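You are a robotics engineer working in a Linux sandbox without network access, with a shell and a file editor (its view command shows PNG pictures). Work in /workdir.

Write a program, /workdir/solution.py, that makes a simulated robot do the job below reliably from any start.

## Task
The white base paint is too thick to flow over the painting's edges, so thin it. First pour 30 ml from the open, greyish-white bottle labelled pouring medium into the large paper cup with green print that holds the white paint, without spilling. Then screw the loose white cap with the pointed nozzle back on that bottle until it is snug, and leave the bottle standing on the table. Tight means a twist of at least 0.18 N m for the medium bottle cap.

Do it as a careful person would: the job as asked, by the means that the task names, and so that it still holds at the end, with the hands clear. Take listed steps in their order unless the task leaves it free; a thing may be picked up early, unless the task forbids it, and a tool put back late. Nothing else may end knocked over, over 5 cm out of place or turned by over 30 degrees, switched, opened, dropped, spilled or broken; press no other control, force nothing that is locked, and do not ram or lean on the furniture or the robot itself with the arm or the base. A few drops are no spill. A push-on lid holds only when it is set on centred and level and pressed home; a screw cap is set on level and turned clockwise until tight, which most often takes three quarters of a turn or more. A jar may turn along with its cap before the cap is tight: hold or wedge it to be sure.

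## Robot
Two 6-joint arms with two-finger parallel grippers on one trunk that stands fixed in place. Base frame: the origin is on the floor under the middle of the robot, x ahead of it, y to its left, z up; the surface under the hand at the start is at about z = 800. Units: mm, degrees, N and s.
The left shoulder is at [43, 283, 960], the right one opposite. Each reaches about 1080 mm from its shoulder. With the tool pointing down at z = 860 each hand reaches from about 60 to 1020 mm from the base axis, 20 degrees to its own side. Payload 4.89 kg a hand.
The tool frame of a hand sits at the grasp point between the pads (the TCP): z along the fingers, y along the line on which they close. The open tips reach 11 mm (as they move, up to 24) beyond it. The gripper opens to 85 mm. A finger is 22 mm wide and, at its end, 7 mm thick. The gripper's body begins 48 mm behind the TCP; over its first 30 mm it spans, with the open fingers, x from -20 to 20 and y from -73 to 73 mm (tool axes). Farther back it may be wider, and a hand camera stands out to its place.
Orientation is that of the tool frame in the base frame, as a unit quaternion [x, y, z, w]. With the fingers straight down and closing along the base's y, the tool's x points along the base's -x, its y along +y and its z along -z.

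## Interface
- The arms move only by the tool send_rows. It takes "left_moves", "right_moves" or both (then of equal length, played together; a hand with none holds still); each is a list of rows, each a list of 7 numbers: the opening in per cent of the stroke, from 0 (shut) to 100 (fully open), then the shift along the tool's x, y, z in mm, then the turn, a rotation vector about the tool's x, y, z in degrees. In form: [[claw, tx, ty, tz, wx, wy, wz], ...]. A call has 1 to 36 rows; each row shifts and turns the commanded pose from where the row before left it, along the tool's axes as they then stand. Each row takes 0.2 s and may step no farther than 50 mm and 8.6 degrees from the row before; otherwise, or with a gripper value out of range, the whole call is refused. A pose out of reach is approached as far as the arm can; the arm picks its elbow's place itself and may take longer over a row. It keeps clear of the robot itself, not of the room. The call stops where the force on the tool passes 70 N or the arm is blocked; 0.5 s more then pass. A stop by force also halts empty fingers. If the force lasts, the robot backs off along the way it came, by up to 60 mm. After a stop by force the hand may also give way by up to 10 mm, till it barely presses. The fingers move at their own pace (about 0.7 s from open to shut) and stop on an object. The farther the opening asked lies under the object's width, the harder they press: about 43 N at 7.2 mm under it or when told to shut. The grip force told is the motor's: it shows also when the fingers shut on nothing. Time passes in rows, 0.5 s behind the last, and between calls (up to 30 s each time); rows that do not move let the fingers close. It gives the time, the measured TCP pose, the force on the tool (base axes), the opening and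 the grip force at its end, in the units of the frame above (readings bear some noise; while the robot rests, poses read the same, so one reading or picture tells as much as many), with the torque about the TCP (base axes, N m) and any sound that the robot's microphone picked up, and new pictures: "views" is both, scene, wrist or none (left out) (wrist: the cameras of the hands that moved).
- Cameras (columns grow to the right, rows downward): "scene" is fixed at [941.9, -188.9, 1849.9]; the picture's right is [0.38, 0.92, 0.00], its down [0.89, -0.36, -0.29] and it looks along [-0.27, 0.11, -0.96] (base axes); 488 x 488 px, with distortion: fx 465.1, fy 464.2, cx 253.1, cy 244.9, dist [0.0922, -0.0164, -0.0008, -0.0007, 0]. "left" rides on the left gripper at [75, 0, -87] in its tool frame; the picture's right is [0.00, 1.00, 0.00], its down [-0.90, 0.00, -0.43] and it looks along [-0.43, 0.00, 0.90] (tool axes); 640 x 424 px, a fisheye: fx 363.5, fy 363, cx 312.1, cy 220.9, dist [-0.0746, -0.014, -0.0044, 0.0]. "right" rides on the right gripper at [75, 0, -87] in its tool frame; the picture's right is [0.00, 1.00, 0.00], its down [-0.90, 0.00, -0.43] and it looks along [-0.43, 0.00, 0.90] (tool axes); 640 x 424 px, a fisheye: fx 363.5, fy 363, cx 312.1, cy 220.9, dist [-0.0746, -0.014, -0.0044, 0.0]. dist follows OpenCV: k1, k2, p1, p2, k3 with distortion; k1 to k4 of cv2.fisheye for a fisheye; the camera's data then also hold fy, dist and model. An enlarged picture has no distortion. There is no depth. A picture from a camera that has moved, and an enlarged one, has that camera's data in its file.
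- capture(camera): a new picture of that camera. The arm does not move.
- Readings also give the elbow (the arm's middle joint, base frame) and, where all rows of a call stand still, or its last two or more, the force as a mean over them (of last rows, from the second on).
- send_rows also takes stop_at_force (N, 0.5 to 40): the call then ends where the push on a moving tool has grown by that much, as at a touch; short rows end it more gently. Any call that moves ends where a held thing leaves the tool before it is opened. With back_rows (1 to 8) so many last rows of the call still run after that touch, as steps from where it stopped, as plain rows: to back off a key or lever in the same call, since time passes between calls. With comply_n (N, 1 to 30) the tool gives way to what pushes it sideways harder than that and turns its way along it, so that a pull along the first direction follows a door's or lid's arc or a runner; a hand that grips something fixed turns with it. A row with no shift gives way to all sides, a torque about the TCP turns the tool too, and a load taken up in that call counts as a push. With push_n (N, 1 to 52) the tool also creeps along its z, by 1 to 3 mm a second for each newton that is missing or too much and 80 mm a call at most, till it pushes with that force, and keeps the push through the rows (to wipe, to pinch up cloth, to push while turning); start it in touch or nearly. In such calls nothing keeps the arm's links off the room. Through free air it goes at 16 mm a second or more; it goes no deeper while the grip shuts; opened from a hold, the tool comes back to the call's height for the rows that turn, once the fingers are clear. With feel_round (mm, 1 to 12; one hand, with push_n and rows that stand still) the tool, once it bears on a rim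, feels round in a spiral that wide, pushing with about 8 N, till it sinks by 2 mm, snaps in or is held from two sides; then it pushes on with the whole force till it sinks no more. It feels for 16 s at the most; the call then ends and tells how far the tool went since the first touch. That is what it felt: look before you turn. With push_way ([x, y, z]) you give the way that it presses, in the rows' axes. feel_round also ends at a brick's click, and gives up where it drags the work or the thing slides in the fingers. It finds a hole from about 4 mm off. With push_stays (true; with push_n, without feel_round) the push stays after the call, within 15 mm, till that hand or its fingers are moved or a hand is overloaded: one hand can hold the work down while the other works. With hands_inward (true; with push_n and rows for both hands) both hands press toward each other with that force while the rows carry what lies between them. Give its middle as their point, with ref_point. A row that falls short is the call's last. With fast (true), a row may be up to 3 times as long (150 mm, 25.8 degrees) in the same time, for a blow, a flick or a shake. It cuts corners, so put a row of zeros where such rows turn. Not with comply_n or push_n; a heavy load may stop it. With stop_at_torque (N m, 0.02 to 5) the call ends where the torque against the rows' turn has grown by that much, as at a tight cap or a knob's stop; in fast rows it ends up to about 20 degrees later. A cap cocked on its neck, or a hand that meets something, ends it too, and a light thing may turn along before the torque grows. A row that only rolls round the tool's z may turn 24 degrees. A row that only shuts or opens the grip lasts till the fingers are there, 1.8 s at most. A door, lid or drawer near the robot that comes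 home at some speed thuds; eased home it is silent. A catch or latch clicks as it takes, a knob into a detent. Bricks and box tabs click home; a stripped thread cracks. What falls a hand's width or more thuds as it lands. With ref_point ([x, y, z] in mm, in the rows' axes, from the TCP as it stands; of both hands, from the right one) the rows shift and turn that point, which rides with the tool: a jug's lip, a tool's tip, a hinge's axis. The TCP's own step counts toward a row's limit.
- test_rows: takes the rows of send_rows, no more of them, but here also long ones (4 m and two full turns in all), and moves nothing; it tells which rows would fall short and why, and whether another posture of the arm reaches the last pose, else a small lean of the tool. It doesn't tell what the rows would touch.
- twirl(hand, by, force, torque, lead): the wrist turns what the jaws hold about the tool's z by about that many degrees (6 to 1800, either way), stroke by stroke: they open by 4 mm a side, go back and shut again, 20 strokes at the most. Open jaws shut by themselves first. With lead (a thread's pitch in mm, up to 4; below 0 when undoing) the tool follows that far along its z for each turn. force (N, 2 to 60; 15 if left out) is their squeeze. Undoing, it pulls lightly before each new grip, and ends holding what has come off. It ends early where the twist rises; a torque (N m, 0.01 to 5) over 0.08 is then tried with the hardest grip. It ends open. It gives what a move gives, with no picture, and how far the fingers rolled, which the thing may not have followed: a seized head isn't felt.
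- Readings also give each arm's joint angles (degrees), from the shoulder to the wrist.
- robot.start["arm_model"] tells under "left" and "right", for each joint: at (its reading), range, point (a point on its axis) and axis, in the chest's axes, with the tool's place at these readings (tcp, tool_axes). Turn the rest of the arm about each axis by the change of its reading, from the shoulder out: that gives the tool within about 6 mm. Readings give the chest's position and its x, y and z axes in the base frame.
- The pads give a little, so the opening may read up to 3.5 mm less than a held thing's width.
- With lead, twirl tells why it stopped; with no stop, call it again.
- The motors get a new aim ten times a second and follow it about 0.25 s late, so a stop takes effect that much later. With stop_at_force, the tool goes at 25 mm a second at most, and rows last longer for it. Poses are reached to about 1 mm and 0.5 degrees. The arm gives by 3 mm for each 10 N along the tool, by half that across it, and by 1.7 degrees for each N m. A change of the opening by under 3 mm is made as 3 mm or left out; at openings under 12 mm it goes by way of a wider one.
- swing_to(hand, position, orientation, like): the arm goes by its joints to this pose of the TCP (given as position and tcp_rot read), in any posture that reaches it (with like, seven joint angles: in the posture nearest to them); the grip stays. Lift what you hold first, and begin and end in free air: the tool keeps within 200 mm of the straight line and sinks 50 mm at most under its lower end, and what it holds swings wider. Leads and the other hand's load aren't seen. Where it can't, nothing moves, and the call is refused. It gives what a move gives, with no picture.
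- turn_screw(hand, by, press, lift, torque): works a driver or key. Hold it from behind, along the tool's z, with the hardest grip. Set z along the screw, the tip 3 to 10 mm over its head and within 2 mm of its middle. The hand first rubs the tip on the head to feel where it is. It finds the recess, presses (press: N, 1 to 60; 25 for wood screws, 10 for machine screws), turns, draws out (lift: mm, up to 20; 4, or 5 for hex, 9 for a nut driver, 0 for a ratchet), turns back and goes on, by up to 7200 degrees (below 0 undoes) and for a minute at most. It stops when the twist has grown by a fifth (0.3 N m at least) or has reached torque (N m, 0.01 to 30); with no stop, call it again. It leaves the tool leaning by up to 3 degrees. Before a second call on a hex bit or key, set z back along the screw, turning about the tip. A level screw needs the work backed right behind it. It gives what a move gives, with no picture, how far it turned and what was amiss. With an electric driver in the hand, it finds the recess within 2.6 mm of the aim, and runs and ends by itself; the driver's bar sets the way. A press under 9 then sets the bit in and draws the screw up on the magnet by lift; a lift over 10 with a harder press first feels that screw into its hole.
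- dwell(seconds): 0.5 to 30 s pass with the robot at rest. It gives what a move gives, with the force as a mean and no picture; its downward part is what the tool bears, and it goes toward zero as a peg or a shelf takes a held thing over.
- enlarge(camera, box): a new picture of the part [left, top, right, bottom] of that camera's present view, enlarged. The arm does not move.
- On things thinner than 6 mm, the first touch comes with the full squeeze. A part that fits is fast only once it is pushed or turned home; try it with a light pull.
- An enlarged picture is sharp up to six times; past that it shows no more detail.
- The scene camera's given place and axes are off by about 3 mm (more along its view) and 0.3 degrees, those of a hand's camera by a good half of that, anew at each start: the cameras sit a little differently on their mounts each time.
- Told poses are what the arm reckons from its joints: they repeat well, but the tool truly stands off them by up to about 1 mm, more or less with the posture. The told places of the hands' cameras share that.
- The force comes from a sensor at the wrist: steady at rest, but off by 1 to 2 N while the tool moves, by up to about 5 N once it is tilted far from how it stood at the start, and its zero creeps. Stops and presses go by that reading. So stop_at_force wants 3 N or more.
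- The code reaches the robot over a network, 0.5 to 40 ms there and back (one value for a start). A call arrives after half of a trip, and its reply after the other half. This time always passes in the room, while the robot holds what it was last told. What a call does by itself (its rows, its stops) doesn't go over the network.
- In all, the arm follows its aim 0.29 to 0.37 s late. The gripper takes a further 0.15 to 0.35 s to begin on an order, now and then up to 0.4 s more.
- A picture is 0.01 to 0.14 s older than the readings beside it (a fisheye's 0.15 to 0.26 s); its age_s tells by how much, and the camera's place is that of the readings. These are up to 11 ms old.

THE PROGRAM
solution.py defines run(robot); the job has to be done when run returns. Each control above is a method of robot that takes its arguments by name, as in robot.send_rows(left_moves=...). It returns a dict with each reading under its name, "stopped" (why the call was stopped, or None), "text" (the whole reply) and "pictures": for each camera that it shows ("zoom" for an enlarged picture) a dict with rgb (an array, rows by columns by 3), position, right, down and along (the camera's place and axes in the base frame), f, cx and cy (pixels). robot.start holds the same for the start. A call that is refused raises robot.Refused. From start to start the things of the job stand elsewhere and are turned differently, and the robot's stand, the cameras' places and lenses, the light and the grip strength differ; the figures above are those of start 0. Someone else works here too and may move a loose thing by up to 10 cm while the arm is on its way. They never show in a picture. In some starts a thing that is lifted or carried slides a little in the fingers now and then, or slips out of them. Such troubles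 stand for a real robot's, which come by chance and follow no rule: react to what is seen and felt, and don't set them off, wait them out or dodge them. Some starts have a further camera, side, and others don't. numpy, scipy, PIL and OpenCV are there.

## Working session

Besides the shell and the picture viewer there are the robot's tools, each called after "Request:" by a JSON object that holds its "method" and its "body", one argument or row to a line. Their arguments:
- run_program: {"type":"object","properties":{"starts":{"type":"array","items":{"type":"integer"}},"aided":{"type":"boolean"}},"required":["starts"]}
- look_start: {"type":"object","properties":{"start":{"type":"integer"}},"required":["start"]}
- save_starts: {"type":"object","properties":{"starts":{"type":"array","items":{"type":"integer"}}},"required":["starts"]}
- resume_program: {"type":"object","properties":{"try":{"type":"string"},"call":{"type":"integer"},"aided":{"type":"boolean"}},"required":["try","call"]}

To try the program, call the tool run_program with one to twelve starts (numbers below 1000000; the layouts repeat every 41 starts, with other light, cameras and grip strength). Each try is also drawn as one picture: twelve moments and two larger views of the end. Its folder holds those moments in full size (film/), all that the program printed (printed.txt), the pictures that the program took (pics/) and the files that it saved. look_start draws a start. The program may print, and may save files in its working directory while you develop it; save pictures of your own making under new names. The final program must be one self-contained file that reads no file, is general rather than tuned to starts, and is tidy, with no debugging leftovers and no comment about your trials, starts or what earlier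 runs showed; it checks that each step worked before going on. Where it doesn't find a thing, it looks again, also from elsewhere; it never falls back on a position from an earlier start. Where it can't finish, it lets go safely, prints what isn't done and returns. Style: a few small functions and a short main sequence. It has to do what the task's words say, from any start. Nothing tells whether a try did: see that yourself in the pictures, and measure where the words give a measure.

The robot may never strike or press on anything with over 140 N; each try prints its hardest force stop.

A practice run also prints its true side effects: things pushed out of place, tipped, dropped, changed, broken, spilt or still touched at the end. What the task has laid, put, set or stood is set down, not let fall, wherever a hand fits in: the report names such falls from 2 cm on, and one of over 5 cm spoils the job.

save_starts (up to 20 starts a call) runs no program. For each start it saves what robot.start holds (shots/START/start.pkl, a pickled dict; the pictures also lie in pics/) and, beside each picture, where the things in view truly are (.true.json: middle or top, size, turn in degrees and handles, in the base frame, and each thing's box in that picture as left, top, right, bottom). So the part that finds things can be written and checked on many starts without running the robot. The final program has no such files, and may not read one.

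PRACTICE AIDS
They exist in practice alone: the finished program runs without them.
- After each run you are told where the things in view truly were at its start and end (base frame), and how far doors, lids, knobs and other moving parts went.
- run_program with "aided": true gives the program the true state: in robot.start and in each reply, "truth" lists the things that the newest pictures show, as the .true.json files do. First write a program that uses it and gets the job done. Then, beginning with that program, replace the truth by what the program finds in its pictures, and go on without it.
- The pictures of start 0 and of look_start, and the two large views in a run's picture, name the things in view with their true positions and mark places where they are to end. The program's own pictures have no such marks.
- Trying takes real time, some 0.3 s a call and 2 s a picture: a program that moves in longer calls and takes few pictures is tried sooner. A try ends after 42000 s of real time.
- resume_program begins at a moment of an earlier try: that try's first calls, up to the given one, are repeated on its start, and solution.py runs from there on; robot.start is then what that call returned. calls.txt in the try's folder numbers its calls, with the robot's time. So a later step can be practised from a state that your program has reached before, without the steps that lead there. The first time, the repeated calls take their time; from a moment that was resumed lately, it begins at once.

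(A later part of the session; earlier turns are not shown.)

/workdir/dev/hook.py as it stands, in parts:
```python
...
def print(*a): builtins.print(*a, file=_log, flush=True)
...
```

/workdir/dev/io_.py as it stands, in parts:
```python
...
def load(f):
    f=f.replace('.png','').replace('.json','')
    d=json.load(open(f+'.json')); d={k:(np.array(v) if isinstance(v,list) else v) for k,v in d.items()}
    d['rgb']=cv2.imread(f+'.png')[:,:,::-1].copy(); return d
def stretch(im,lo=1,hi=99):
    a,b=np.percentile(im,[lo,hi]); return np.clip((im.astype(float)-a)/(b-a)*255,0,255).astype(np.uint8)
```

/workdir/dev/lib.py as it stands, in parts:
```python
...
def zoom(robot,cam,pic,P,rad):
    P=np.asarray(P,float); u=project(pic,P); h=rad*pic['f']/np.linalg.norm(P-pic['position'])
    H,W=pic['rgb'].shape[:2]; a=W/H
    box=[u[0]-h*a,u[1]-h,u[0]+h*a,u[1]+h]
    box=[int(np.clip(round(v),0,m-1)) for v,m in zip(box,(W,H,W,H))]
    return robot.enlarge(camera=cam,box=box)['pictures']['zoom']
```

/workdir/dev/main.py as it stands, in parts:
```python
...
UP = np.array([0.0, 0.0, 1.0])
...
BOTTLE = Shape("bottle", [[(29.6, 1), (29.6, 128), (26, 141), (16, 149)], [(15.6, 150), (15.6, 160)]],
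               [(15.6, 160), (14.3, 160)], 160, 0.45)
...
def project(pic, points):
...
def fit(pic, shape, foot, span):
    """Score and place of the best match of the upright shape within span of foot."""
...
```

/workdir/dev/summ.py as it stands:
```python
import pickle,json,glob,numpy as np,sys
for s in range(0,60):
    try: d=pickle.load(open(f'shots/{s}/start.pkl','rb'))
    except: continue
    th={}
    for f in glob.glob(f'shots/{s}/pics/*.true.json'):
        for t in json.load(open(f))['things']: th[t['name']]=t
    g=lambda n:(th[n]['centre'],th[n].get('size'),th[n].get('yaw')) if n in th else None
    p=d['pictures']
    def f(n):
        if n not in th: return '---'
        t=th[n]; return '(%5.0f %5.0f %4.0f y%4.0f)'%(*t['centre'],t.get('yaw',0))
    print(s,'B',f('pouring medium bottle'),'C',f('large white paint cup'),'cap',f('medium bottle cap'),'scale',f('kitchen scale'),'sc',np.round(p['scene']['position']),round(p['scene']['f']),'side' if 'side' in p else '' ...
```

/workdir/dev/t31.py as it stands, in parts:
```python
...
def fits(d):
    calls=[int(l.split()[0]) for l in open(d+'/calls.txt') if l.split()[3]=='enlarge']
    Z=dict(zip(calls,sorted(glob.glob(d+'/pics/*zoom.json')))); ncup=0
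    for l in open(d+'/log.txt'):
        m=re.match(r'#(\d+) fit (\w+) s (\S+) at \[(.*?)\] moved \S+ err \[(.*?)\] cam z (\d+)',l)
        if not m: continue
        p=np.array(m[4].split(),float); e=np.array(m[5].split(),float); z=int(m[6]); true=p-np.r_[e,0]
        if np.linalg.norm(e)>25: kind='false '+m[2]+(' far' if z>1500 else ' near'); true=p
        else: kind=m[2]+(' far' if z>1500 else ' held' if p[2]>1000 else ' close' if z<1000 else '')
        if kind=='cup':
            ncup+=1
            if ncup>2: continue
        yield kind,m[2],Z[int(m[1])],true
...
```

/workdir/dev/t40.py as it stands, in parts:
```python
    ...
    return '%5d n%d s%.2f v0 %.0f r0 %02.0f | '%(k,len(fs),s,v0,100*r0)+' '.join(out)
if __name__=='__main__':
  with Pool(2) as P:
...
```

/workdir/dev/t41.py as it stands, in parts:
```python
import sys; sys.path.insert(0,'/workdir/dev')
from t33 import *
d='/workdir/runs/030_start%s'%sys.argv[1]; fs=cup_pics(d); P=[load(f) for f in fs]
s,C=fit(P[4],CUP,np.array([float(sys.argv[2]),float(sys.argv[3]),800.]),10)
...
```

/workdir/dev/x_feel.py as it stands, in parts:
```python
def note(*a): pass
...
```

View /workdir/v/b.png

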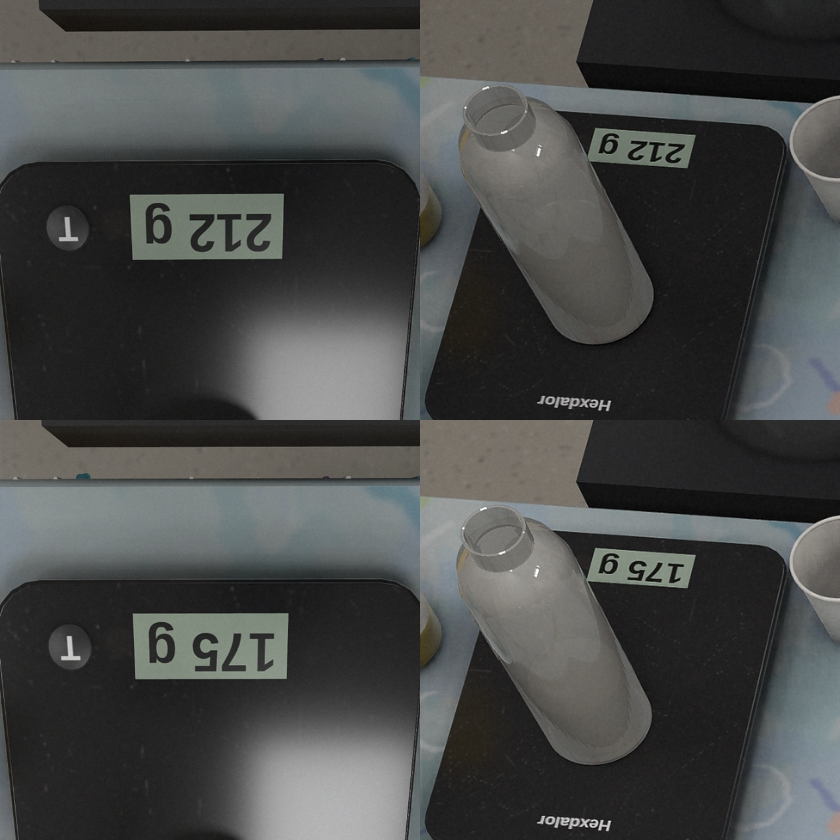

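```bash
cd /workdir; (cat dev/final_v1.py dev/scale.py; echo "SCALE_Y = -440.0") > solution.py; python3 -m py_compile solution.py
```

```text
(no output)
```

Request:
{"method": "resume_program", "body": {
  "try": "030_start1240",
  "call": 154
}}

```text
start 1240: the program ran to its end; ended at 291 s after 20 calls; force stops 0; side effects: none; picture: runs/036_start1240/film.png
truly, at the start (base frame, mm): pouring medium bottle middle [1003.0, -33.0, 880.0], turned 23.0 degrees; large white paint cup middle [869.0, -101.0, 842.0], turned -90.0 degrees; pressure knob middle [769.0, -352.0, 968.0], turned to 120.0 degrees (shut 0.0, open 240.0); air hose middle [541.0, -266.0, 804.0]; crumpled paper towel middle [643.0, -121.0, 808.0]; painting spatula middle [674.0, -25.0, 807.0], turned -9.0 degrees; stir stick middle [746.0, -105.0, 801.0], turned 2.0 degrees; airbrush middle [560.0, 209.0, 806.0], turned 82.0 degrees; small empty cup middle [250.0, -310.0, 827.0], turned -90.0 degrees; turquoise paint bottle cap middle [400.0, -580.0, 944.0], turned -68.0 degrees; kitchen scale middle [325.0, -440.0, 809.0], turned -90.0 degrees; compressor switch middle [783.0, -485.0, 893.0], turned to 14.0 degrees (shut 14.0, open -14.0); medium bottle cap middle [700.0, 70.0, 823.0], turned -90.0 degrees
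truly, at the end (base frame, mm): pouring medium bottle middle [351.0, -441.0, 898.0], turned 84.0 degrees; large white paint cup middle [869.0, -101.0, 842.0], turned -90.0 degrees; small empty cup middle [250.0, -310.0, 827.0], turned -90.0 degrees; air hose middle [541.0, -266.0, 804.0]; navy paint cup middle [632.0, 563.0, 827.0], turned -90.0 degrees; salmon paint cup middle [597.0, 650.0, 827.0], turned -90.0 degrees; crumpled paper towel middle [643.0, -121.0, 808.0]
truly, parts that move: pressure knob turns from 0 (shut) to 240 (open) degrees: 120 at the start, 120 to 120 on the way, 120 at the end; compressor switch turns from 14 (shut) to -14 (open) degrees: 14 at the start, 14 to 14 on the way, 14 at the end; kitchen scale tare button slides from 0 (shut) to 2 (open) mm: -0 at the start, -0 to -0 on the way, -0 at the end; first leg lock turns from 0 (shut) to 70 (open) degrees: -0 at the start, -0 to -0 on the way, -0 at the end; first tripod leg slides from 0 (shut) to 180 (open) mm: -0 at the start, -0 to -0 on the way, -0 at the end; airbrush trigger slides from 0 (shut) to 4 (open) mm: -0 at the start, -0 to -0 on the way, -0 at the end; bleed valve slides from 0 (shut) to 4 (open) mm: -0 at the start, -0 to -0 on the way, -0 at the end
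opening 56.8
stopped in row 12 (right hand): the force on the tool changed by as much as was asked; the commanded pose now lies on the row's line, as far along as the tool got 137.70000000000005
```

Request:
{"method": "resume_program", "body": {
  "try": "030_start1240",
  "call": 1
}}

```text
start 1240: the program ran to its end; ended at 83 s after 53 calls; force stops 0; side effects: none; picture: runs/037_start1240/film.png
truly, at the start (base frame, mm): pouring medium bottle middle [1003.0, -33.0, 880.0], turned 23.0 degrees; large white paint cup middle [869.0, -101.0, 842.0], turned -90.0 degrees; pressure knob middle [769.0, -352.0, 968.0], turned to 120.0 degrees (shut 0.0, open 240.0); air hose middle [541.0, -266.0, 804.0]; crumpled paper towel middle [643.0, -121.0, 808.0]; painting spatula middle [674.0, -25.0, 807.0], turned -9.0 degrees; stir stick middle [746.0, -105.0, 801.0], turned 2.0 degrees; airbrush middle [560.0, 209.0, 806.0], turned 82.0 degrees; small empty cup middle [250.0, -310.0, 827.0], turned -90.0 degrees; turquoise paint bottle cap middle [400.0, -580.0, 944.0], turned -68.0 degrees; kitchen scale middle [325.0, -440.0, 809.0], turned -90.0 degrees; compressor switch middle [783.0, -485.0, 893.0], turned to 14.0 degrees (shut 14.0, open -14.0); medium bottle cap middle [700.0, 70.0, 823.0], turned -90.0 degrees
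truly, at the end (base frame, mm): pouring medium bottle middle [349.0, -440.0, 898.0], turned 83.0 degrees; large white paint cup middle [869.0, -101.0, 842.0], turned -90.0 degrees; small empty cup middle [250.0, -310.0, 827.0], turned -90.0 degrees; air hose middle [541.0, -266.0, 804.0]; navy paint cup middle [632.0, 563.0, 827.0], turned -90.0 degrees; salmon paint cup middle [597.0, 650.0, 827.0], turned -90.0 degrees; crumpled paper towel middle [643.0, -121.0, 808.0]
truly, parts that move: pressure knob turns from 0 (shut) to 240 (open) degrees: 120 at the start, 120 to 120 on the way, 120 at the end; compressor switch turns from 14 (shut) to -14 (open) degrees: 14 at the start, 14 to 14 on the way, 14 at the end; bleed valve slides from 0 (shut) to 4 (open) mm: -0 at the start, -0 to -0 on the way, -0 at the end; kitchen scale tare button slides from 0 (shut) to 2 (open) mm: -0 at the start, -0 to -0 on the way, -0 at the end; first leg lock turns from 0 (shut) to 70 (open) degrees: -0 at the start, -0 to -0 on the way, -0 at the end; first tripod leg slides from 0 (shut) to 180 (open) mm: -0 at the start, -0 to -0 on the way, -0 at the end; airbrush trigger slides from 0 (shut) to 4 (open) mm: -0 at the start, -0 to -0 on the way, -0 at the end
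opening 56.8
stopped in row 12 (right hand): the force on the tool changed by as much as was asked; the commanded pose now lies on the row's line, as far along as the tool got 138.10000000000002
```

```bash
cd /workdir; cp dev/final_v1.py solution.py; python3 - <<'E'
import cv2,numpy as np,glob
ims=[cv2.resize(cv2.imread(f),(300,300))[::-1,::-1] for d in ('037','036') for f in sorted(glob.glob('/workdir/runs/%s*/scale_hand.png'%d))]
print(len(ims)); cv2.imwrite('/workdir/v/b.png',np.hstack(ims))
E
```

```text
2
```

View /workdir/v/b.png

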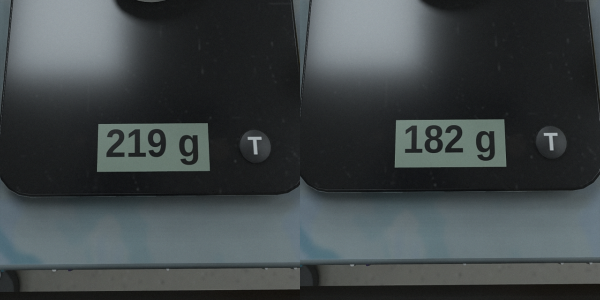

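```bash
cd /workdir; ls dev | tr '\n' ' '; echo; grep -il "scale\|density" dev/*.py dev/*.txt dev/*.md runs/*/solution.py 2>/dev/null | tr '\n' ' '; echo; ls runs | sed 's/_.*//' | uniq -c | tr '\n' ' '; cat dev/io_.py; ls runs/030_start1240/pics | grep png | tr '\n' ' '
```

```text
clean.sh clean_main.py cupv.py dr.py e1.py e2.py e3.py e4.py e5.py e6.py e7.py e8.py e9.py ev.sh final_v1.py hook.py inject.py io_.py job.py kin.py lib.py long.py main.py main_v1.py main_v2.py main_v3.py main_v4.py main_v5.py main_v6.py main_v7.py mk.sh mont.py mz.py probe1.py res.py sc.py scale.py ser.py short.py sum.py summ.py t1.py t10.py t11.py t12.py t13.py t14.py t15.py t16.py t17.py t18.py t19.py t2.py t20.py t21.py t22.py t23.py t24.py t25.py t26.py t27.py t28.py t29.py t3.py t30.py t31.py t32.py t33.py t4.py t40.py t41.py t5.py t6.py t7.py t8.py t9.py vis.py weigh.py x1.py x_feel.py 
dev/job.py dev/scale.py dev/summ.py dev/t4.py dev/vis.py runs/007_start0/solution.py runs/008_start0/solution.py runs/034_start1651/solution.py runs/035_start1651/solution.py runs/036_start1240/solution.py runs/037_start1240/solution.py 
      1 005       1 006       1 007       1 008       1 009       1 010       6 011       1 012       1 013       1 014      10 015       1 016       1 017       1 018       3 019       1 020       4 021       1 022       8 023       8 024      10 025       1 026       2 027      10 028       2 029      12 030       1 031       1 032       1 033       1 034       1 035       1 036       1 037 import json,cv2,numpy as np
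def load(f):
    f=f.replace('.png','').replace('.json','')
    d=json.load(open(f+'.json')); d={k:(np.array(v) if isinstance(v,list) else v) for k,v in d.items()}
    d['rgb']=cv2.imread(f+'.png')[:,:,::-1].copy(); return d
def stretch(im,lo=1,hi=99):
    a,b=np.percentile(im,[lo,hi]); return np.clip((im.astype(float)-a)/(b-a)*255,0,255).astype(np.uint8)
000_left.png 000_right.png 000_scene.png 004_zoom.png 005_zoom.png 006_zoom.png 007_zoom.png 008_zoom.png 009_zoom.png 010_zoom.png 011_zoom.png 012_zoom.png 013_zoom.png 014_zoom.png 015_zoom.png 016_zoom.png 017_zoom.png 021_zoom.png 024_zoom.png 030_right.png 033_right.png 035_right.png 043_zoom.png 045_zoom.png 051_right.png 055_zoom.png 056_zoom.png 057_zoom.png 058_zoom.png 059_zoom.png 060_zoom.png 061_zoom.png 062_zoom.png 063_zoom.png 064_zoom.png 065_zoom.png 066_zoom.png 067_zoom.png 068_zoom.png 072_zoom.png 073_right.png 074_zoom.png 076_right.png 077_zoom.png 080_right.png 081_zoom.png 084_zoom.png 085_right.png 089_zoom.png 090_right.png 094_zoom.png 095_right.png 099_zoom.png 100_right.png 104_zoom.png 105_right.png 109_zoom.png 110_right.png 114_zoom.png 115_right.png 119_zoom.png 120_right.png 124_zoom.png 125_right.png 129_zoom.png 130_right.png 133_zoom.png 134_right.png 138_zoom.png 139_right.png 143_zoom.png 144_right.png 148_zoom.png 149_right.png 152_zoom.png 153_right.png 157_zoom.png 158_right.png 162_zoom.png 163_right.png 166_zoom.png 167_right.png 171_zoom.png 176_right.png 178_right.png 180_right.png 187_zoom.png 189_zoom.png 195_zoom.png 196_zoom.png 197_zoom.png 198_zoom.png 199_zoom.png 200_zoom.png 201_zoom.png 202_zoom.png 203_zoom.png 204_zoom.png 205_zoom.png 206_zoom.png 207_zoom.png 208_zoom.png 211_zoom.png 213_zoom.png 219_zoom.png 220_zoom.png 240_zoom.png 
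```

```bash
cd /workdir; grep -i -n "scale\|density" dev/job.py dev/summ.py runs/007_start0/solution.py | cut -c1-200 | head; python3 - <<'E'
import sys; sys.path.insert(0,'dev')
from io_ import *
d='runs/030_start1240/pics/'
ims=[cv2.resize(stretch(load(d+n+'_zoom')['rgb'],1,99.5)[:,:,::-1],(480,480),interpolation=cv2.INTER_AREA) for n in ('043','045','187','189')]
cv2.imwrite('v/b.png',np.vstack([np.hstack(ims[:2]),np.hstack(ims[2:])]))
E
```

```text
dev/job.py:74:    B,C,K,S=[np.array(T[n]['centre']) for n in ('pouring medium bottle','large white paint cup','medium bottle cap','kitchen scale')]
dev/summ.py:13:    print(s,'B',f('pouring medium bottle'),'C',f('large white paint cup'),'cap',f('medium bottle cap'),'scale',f('kitchen scale'),'sc',np.round(p['scene']['position']),round(p['scene'][
runs/007_start0/solution.py:137:    B,C,K,S=[np.array(T[n]['centre']) for n in ('pouring medium bottle','large white paint cup','medium bottle cap','kitchen scale')]
```

View /workdir/v/b.png

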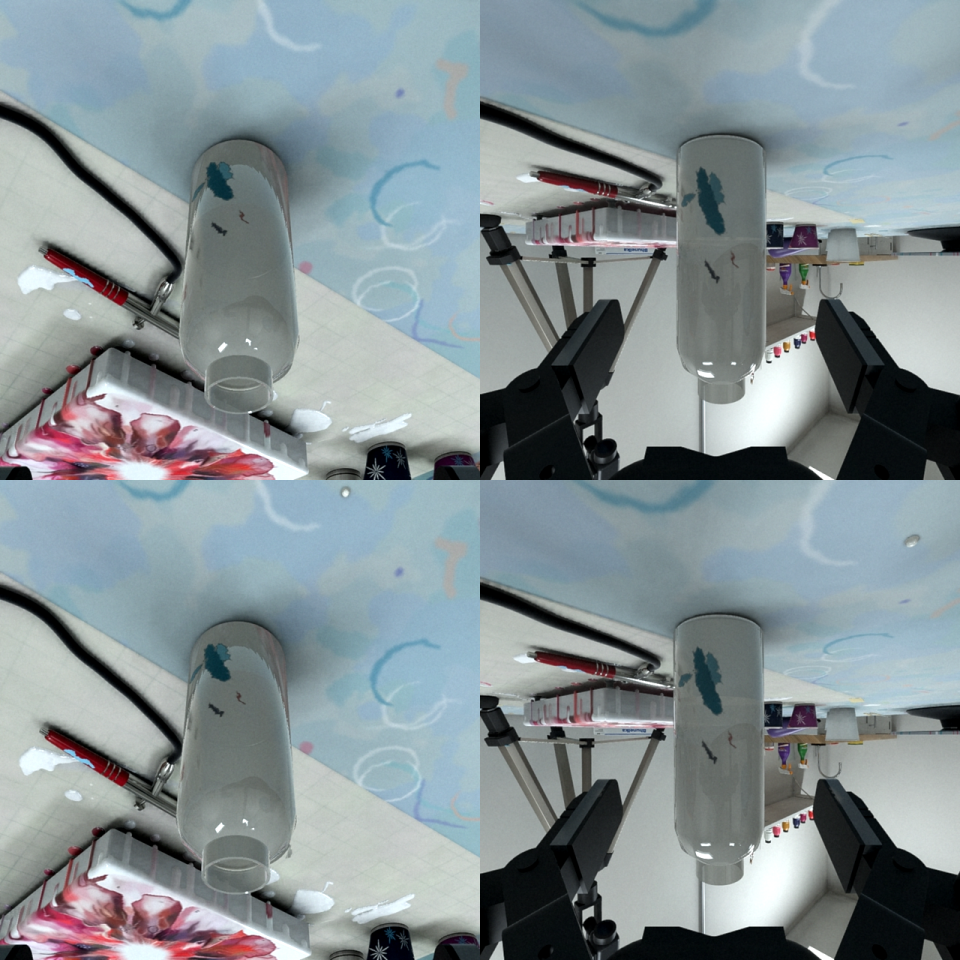

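```bash
cd /workdir; cat > dev/t42.py <<'E'
import sys,glob,json; sys.path.insert(0,'/workdir/dev')
from main import *; from io_ import *
def side_pics(d):
    out=[]
    for f in sorted(glob.glob(d+'/pics/*zoom.json')):
        j=json.load(open(f))
        if abs(j['position'][2]-868)<6 and j['position'][0]<460 and j['position'][1]>-50: out.append(f)
    return out
def unwrap(f):
    p=load(f); s,B=max((fit(p,BOTTLE,np.array([440.+a,200+b,800]),12) for a in (-8,8) for b in (-8,8)),key=lambda x:x[0])
    to=(p['position']-B)*[1,1,0]; to/=np.linalg.norm(to); side=np.cross(UP,to)
    h=np.arange(110,10,-0.25); a=np.radians(np.arange(-70,70,0.7))
    P=B+29.3*(np.cos(a)[None,:,None]*to+np.sin(a)[None,:,None]*side)+h[:,None,None]*UP
    uv=project(p,P).astype(np.float32)
    return cv2.remap(p['rgb'],uv,None,cv2.INTER_LINEAR),h,s,B
if __name__=='__main__':
    rows=[]
    for k in sys.argv[1:]:
        fs=side_pics('/workdir/runs/030_start'+k); ims=[]
        for f in (fs[0],fs[-1]):
            im,h,s,B=unwrap(f); print(k,f[-13:-10],round(s,2),B.round(1))
            g=cv2.GaussianBlur(im,(0,0),1.2).astype(float); m=np.median(g,(0,1)); im=np.clip((g-m)*9+128,0,255).astype(np.uint8)[:,:,::-1].copy()
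            for z in range(20,110,10): y=int((110-z)*4); cv2.line(im,(0,y),(10,y),(0,255,255)); cv2.putText(im,str(z),(12,y+4),0,.35,(0,255,255))
            cv2.putText(im,k,(140,14),0,.5,(0,255,255)); ims.append(im)
        rows.append(np.hstack(ims))
    while len(rows)%3: rows.append(rows[0]*0)
    cv2.imwrite('/workdir/v/b.png',np.vstack([np.hstack(rows[i:i+3]) for i in range(0,len(rows),3)]))
E
python3 dev/t42.py 1240 1651 829 2474 3296 3707
```

```text
1240 045 1.03 [439.4 197.4 800. ]
1240 189 1.05 [440.6 197.3 800. ]
1651 045 1.06 [439.8 198.7 800. ]
1651 216 0.99 [440.9 195.9 800. ]
829 045 0.99 [439.2 199.1 800. ]
829 189 1.03 [441.5 202.  800. ]
2474 051 1.01 [441.6 199.7 800. ]
2474 195 0.91 [440.1 197.  800. ]
3296 045 0.93 [440.8 200.1 800. ]
3296 180 0.92 [442.2 203.  800. ]
3707 051 1.04 [439.6 198.7 800. ]
3707 222 1.06 [436.  195.9 800. ]
```

View /workdir/v/b.png

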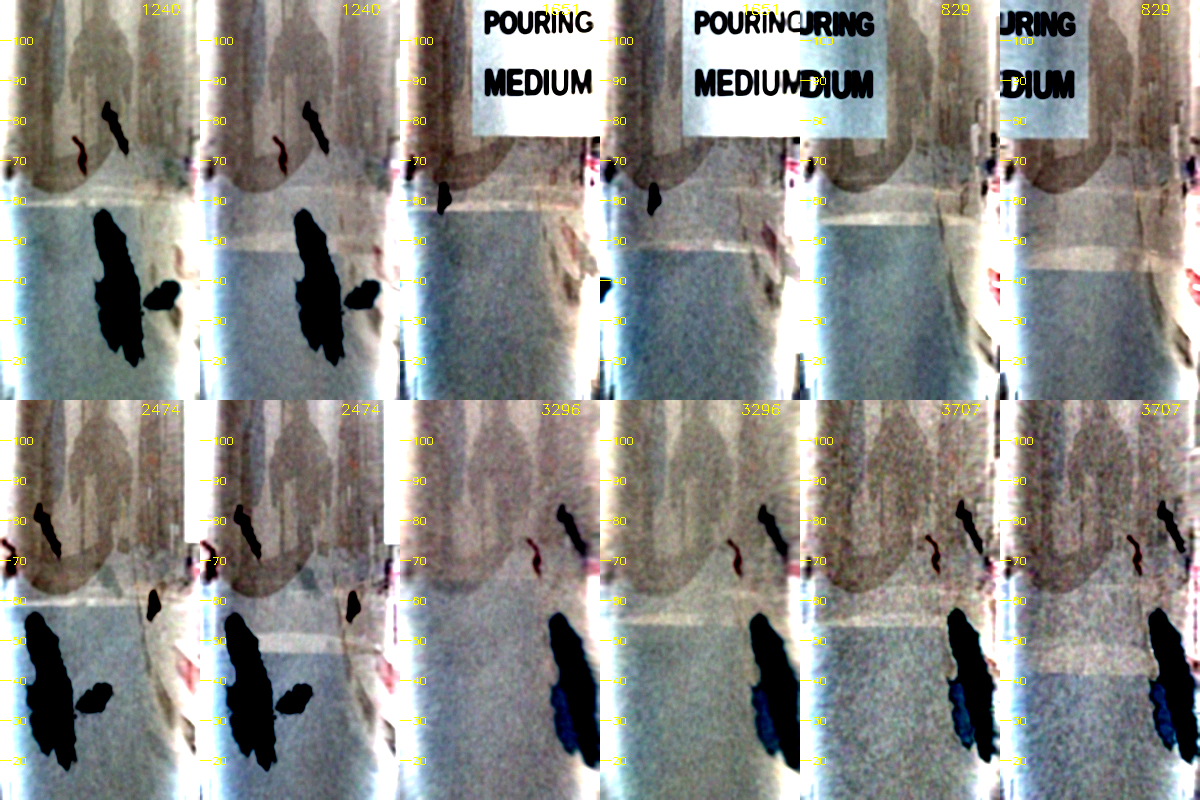

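```bash
cd /workdir; cat > dev/t43.py <<'E'
import sys; sys.path.insert(0,'/workdir/dev')
from t42 import *
from scipy.ndimage import gaussian_filter1d as G
def level(f,lo,hi):
    im,h,s,B=unwrap(f); g=np.log(im[:,25:140].astype(float)+5)@[1,.6,0]
    d=np.median(-np.gradient(G(G(g,2,axis=0),4,axis=1),axis=0),axis=1); ok=(h>lo)&(h<hi)
    return h[ok][d[ok].argmax()], d[ok].max()/np.median(abs(d[(h>15)&(h<72)]))
for k in (417,829,1240,1651,2062,2474,2885,3296,3707,4118,4529,4941):
    fs=side_pics('/workdir/runs/030_start%d'%k)
    b,qb=level(fs[-1],30,62); a,qa=level(fs[0],b+4,b+20)
    print('%5d before %.2f (%.0f) after %.2f (%.0f) drop %.2f mm = %.1f..%.1f ml'%(k,a,qa,b,qb,a-b,*(np.pi*np.array([28.5,29.5])**2*(a-b)/1000)))
E
python3 dev/t43.py; python3 dev/t42.py 417 2062 2885 4118 4529 4941 >/dev/null
```

```text
  417 before 60.00 (50) after 49.25 (31) drop 10.75 mm = 27.4..29.4 ml
  829 before 54.00 (41) after 42.50 (26) drop 11.50 mm = 29.3..31.4 ml
 1240 before 58.50 (21) after 47.50 (15) drop 11.00 mm = 28.1..30.1 ml
 1651 before 57.50 (30) after 47.50 (25) drop 10.00 mm = 25.5..27.3 ml
 2062 before 46.25 (25) after 34.25 (17) drop 12.00 mm = 30.6..32.8 ml
 2474 before 58.75 (17) after 46.75 (17) drop 12.00 mm = 30.6..32.8 ml
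 2885 before 62.00 (22) after 50.50 (24) drop 11.50 mm = 29.3..31.4 ml
 3296 before 65.25 (10) after 53.75 (20) drop 11.50 mm = 29.3..31.4 ml
 3707 before 53.25 (16) after 41.50 (10) drop 11.75 mm = 30.0..32.1 ml
 4118 before 47.75 (24) after 37.00 (14) drop 10.75 mm = 27.4..29.4 ml
 4529 before 64.50 (31) after 53.25 (35) drop 11.25 mm = 28.7..30.8 ml
 4941 before 49.50 (26) after 38.50 (16) drop 11.00 mm = 28.1..30.1 ml
```

View /workdir/v/b.png

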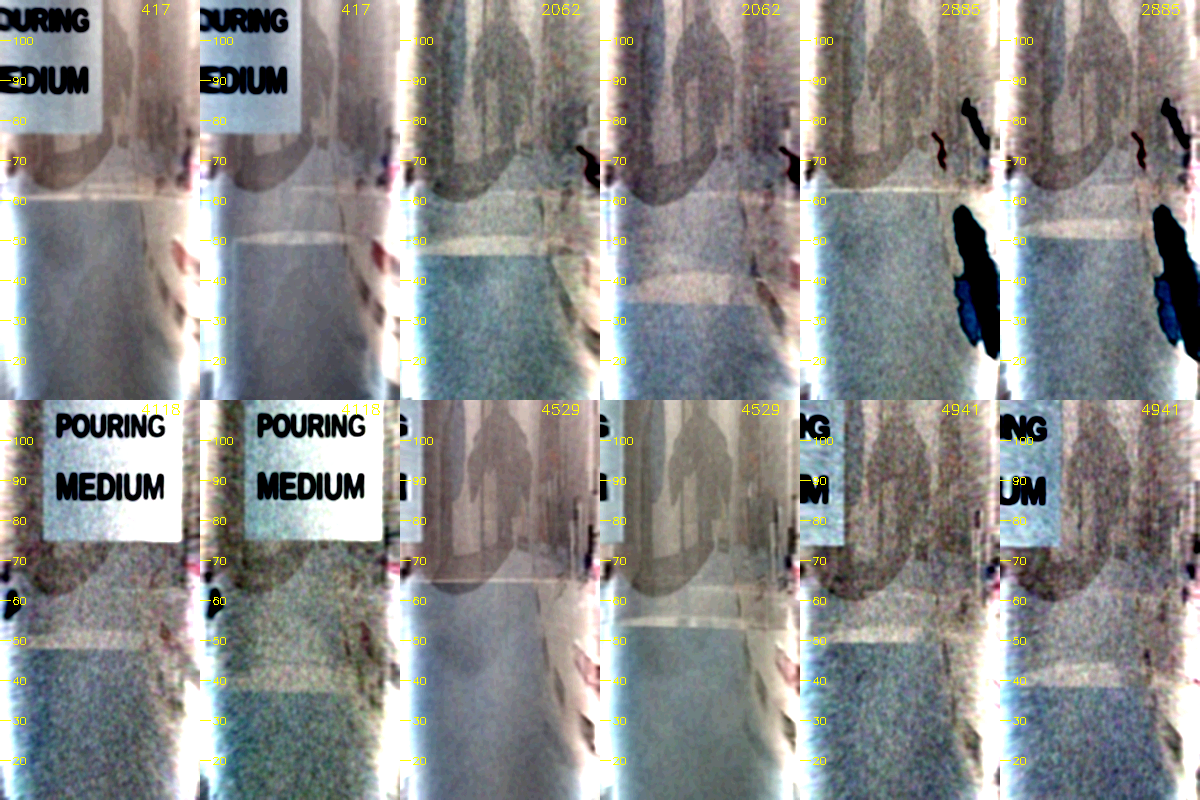

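```bash
cd /workdir; for d in runs/030_*; do cmp -s solution.py $d/solution.py || echo DIFF $d; done; echo compared; grep -c "truth\|note(\|SHORT\|imwrite\|open(\|SCALE" solution.py; python3 -m py_compile solution.py && tail -16 solution.py; grep -h "Trying\|Not done" runs/030_*/printed.txt | sort | uniq -c
```

```text
compared
0
            print("Trying again:", failure)


def run(robot):
    left, right = Hand(robot, "left", 1), Hand(robot, "right", -1)
    pouring = Pouring(left, right)
    try:
        left.go(left.rest)
        persist(fetch_bottle, right)
        persist(pouring.pour)
        cap_bottle(left, right)
        print(f"Poured {pouring.poured:.0f} ml; the cap is tight.")
    except (Failed, robot.Refused) as failure:
        print(f"Not done: {failure}. Poured {pouring.poured:.0f} of {DOSE:.0f} ml; the cap is not known to be tight.")
    for hand in (left, right):
        hand.move(hand.shifted(max(0, 300 - hand.height()) * UP), hand.rest)
      3 Trying again: the bottle slid in the fingers
      1 Trying again: the bottle slipped out of the fingers
```

View /workdir/runs/030_start417/film.png

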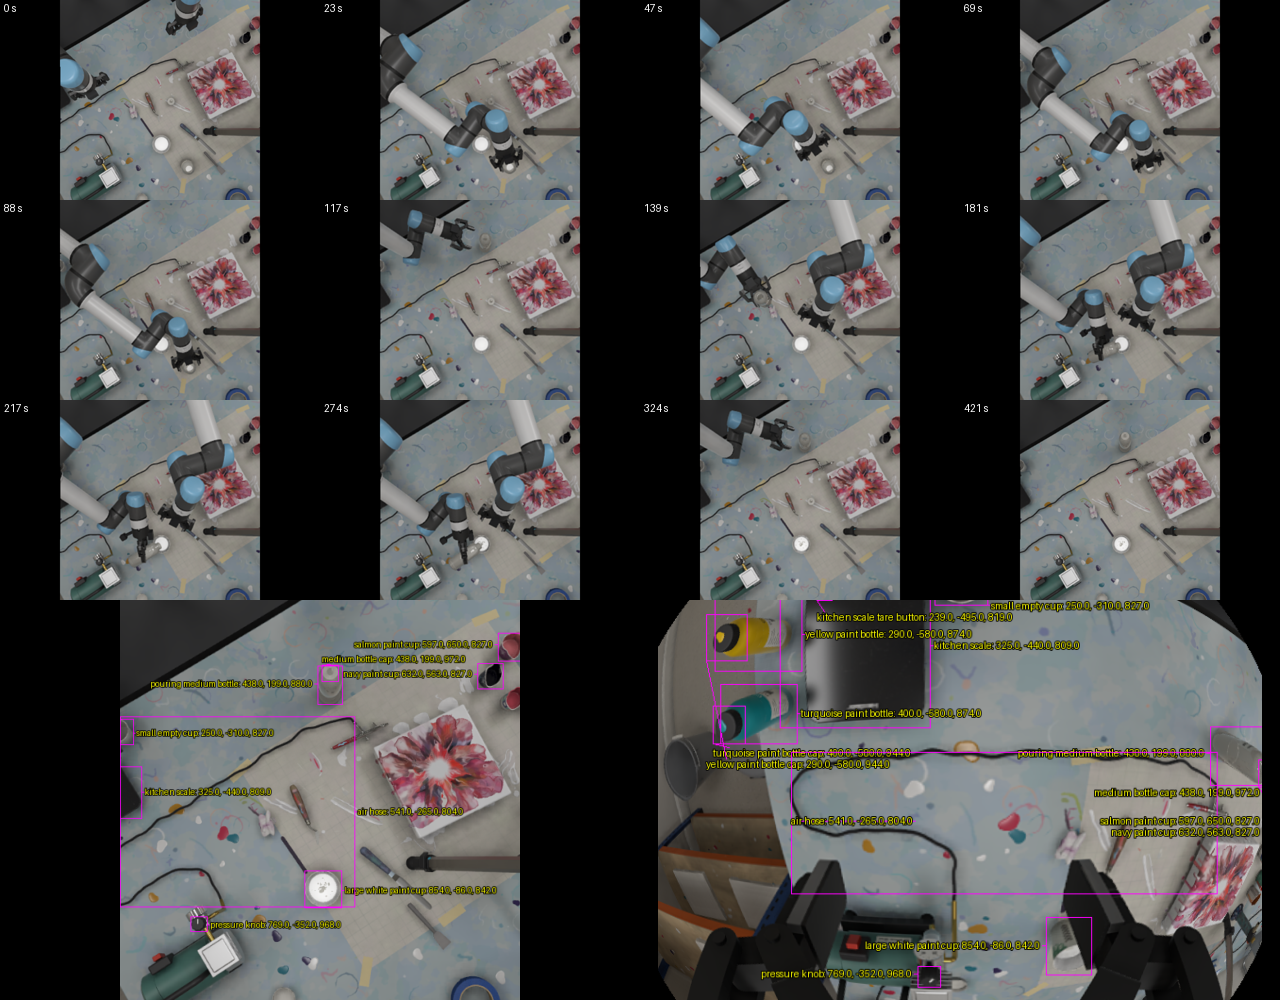

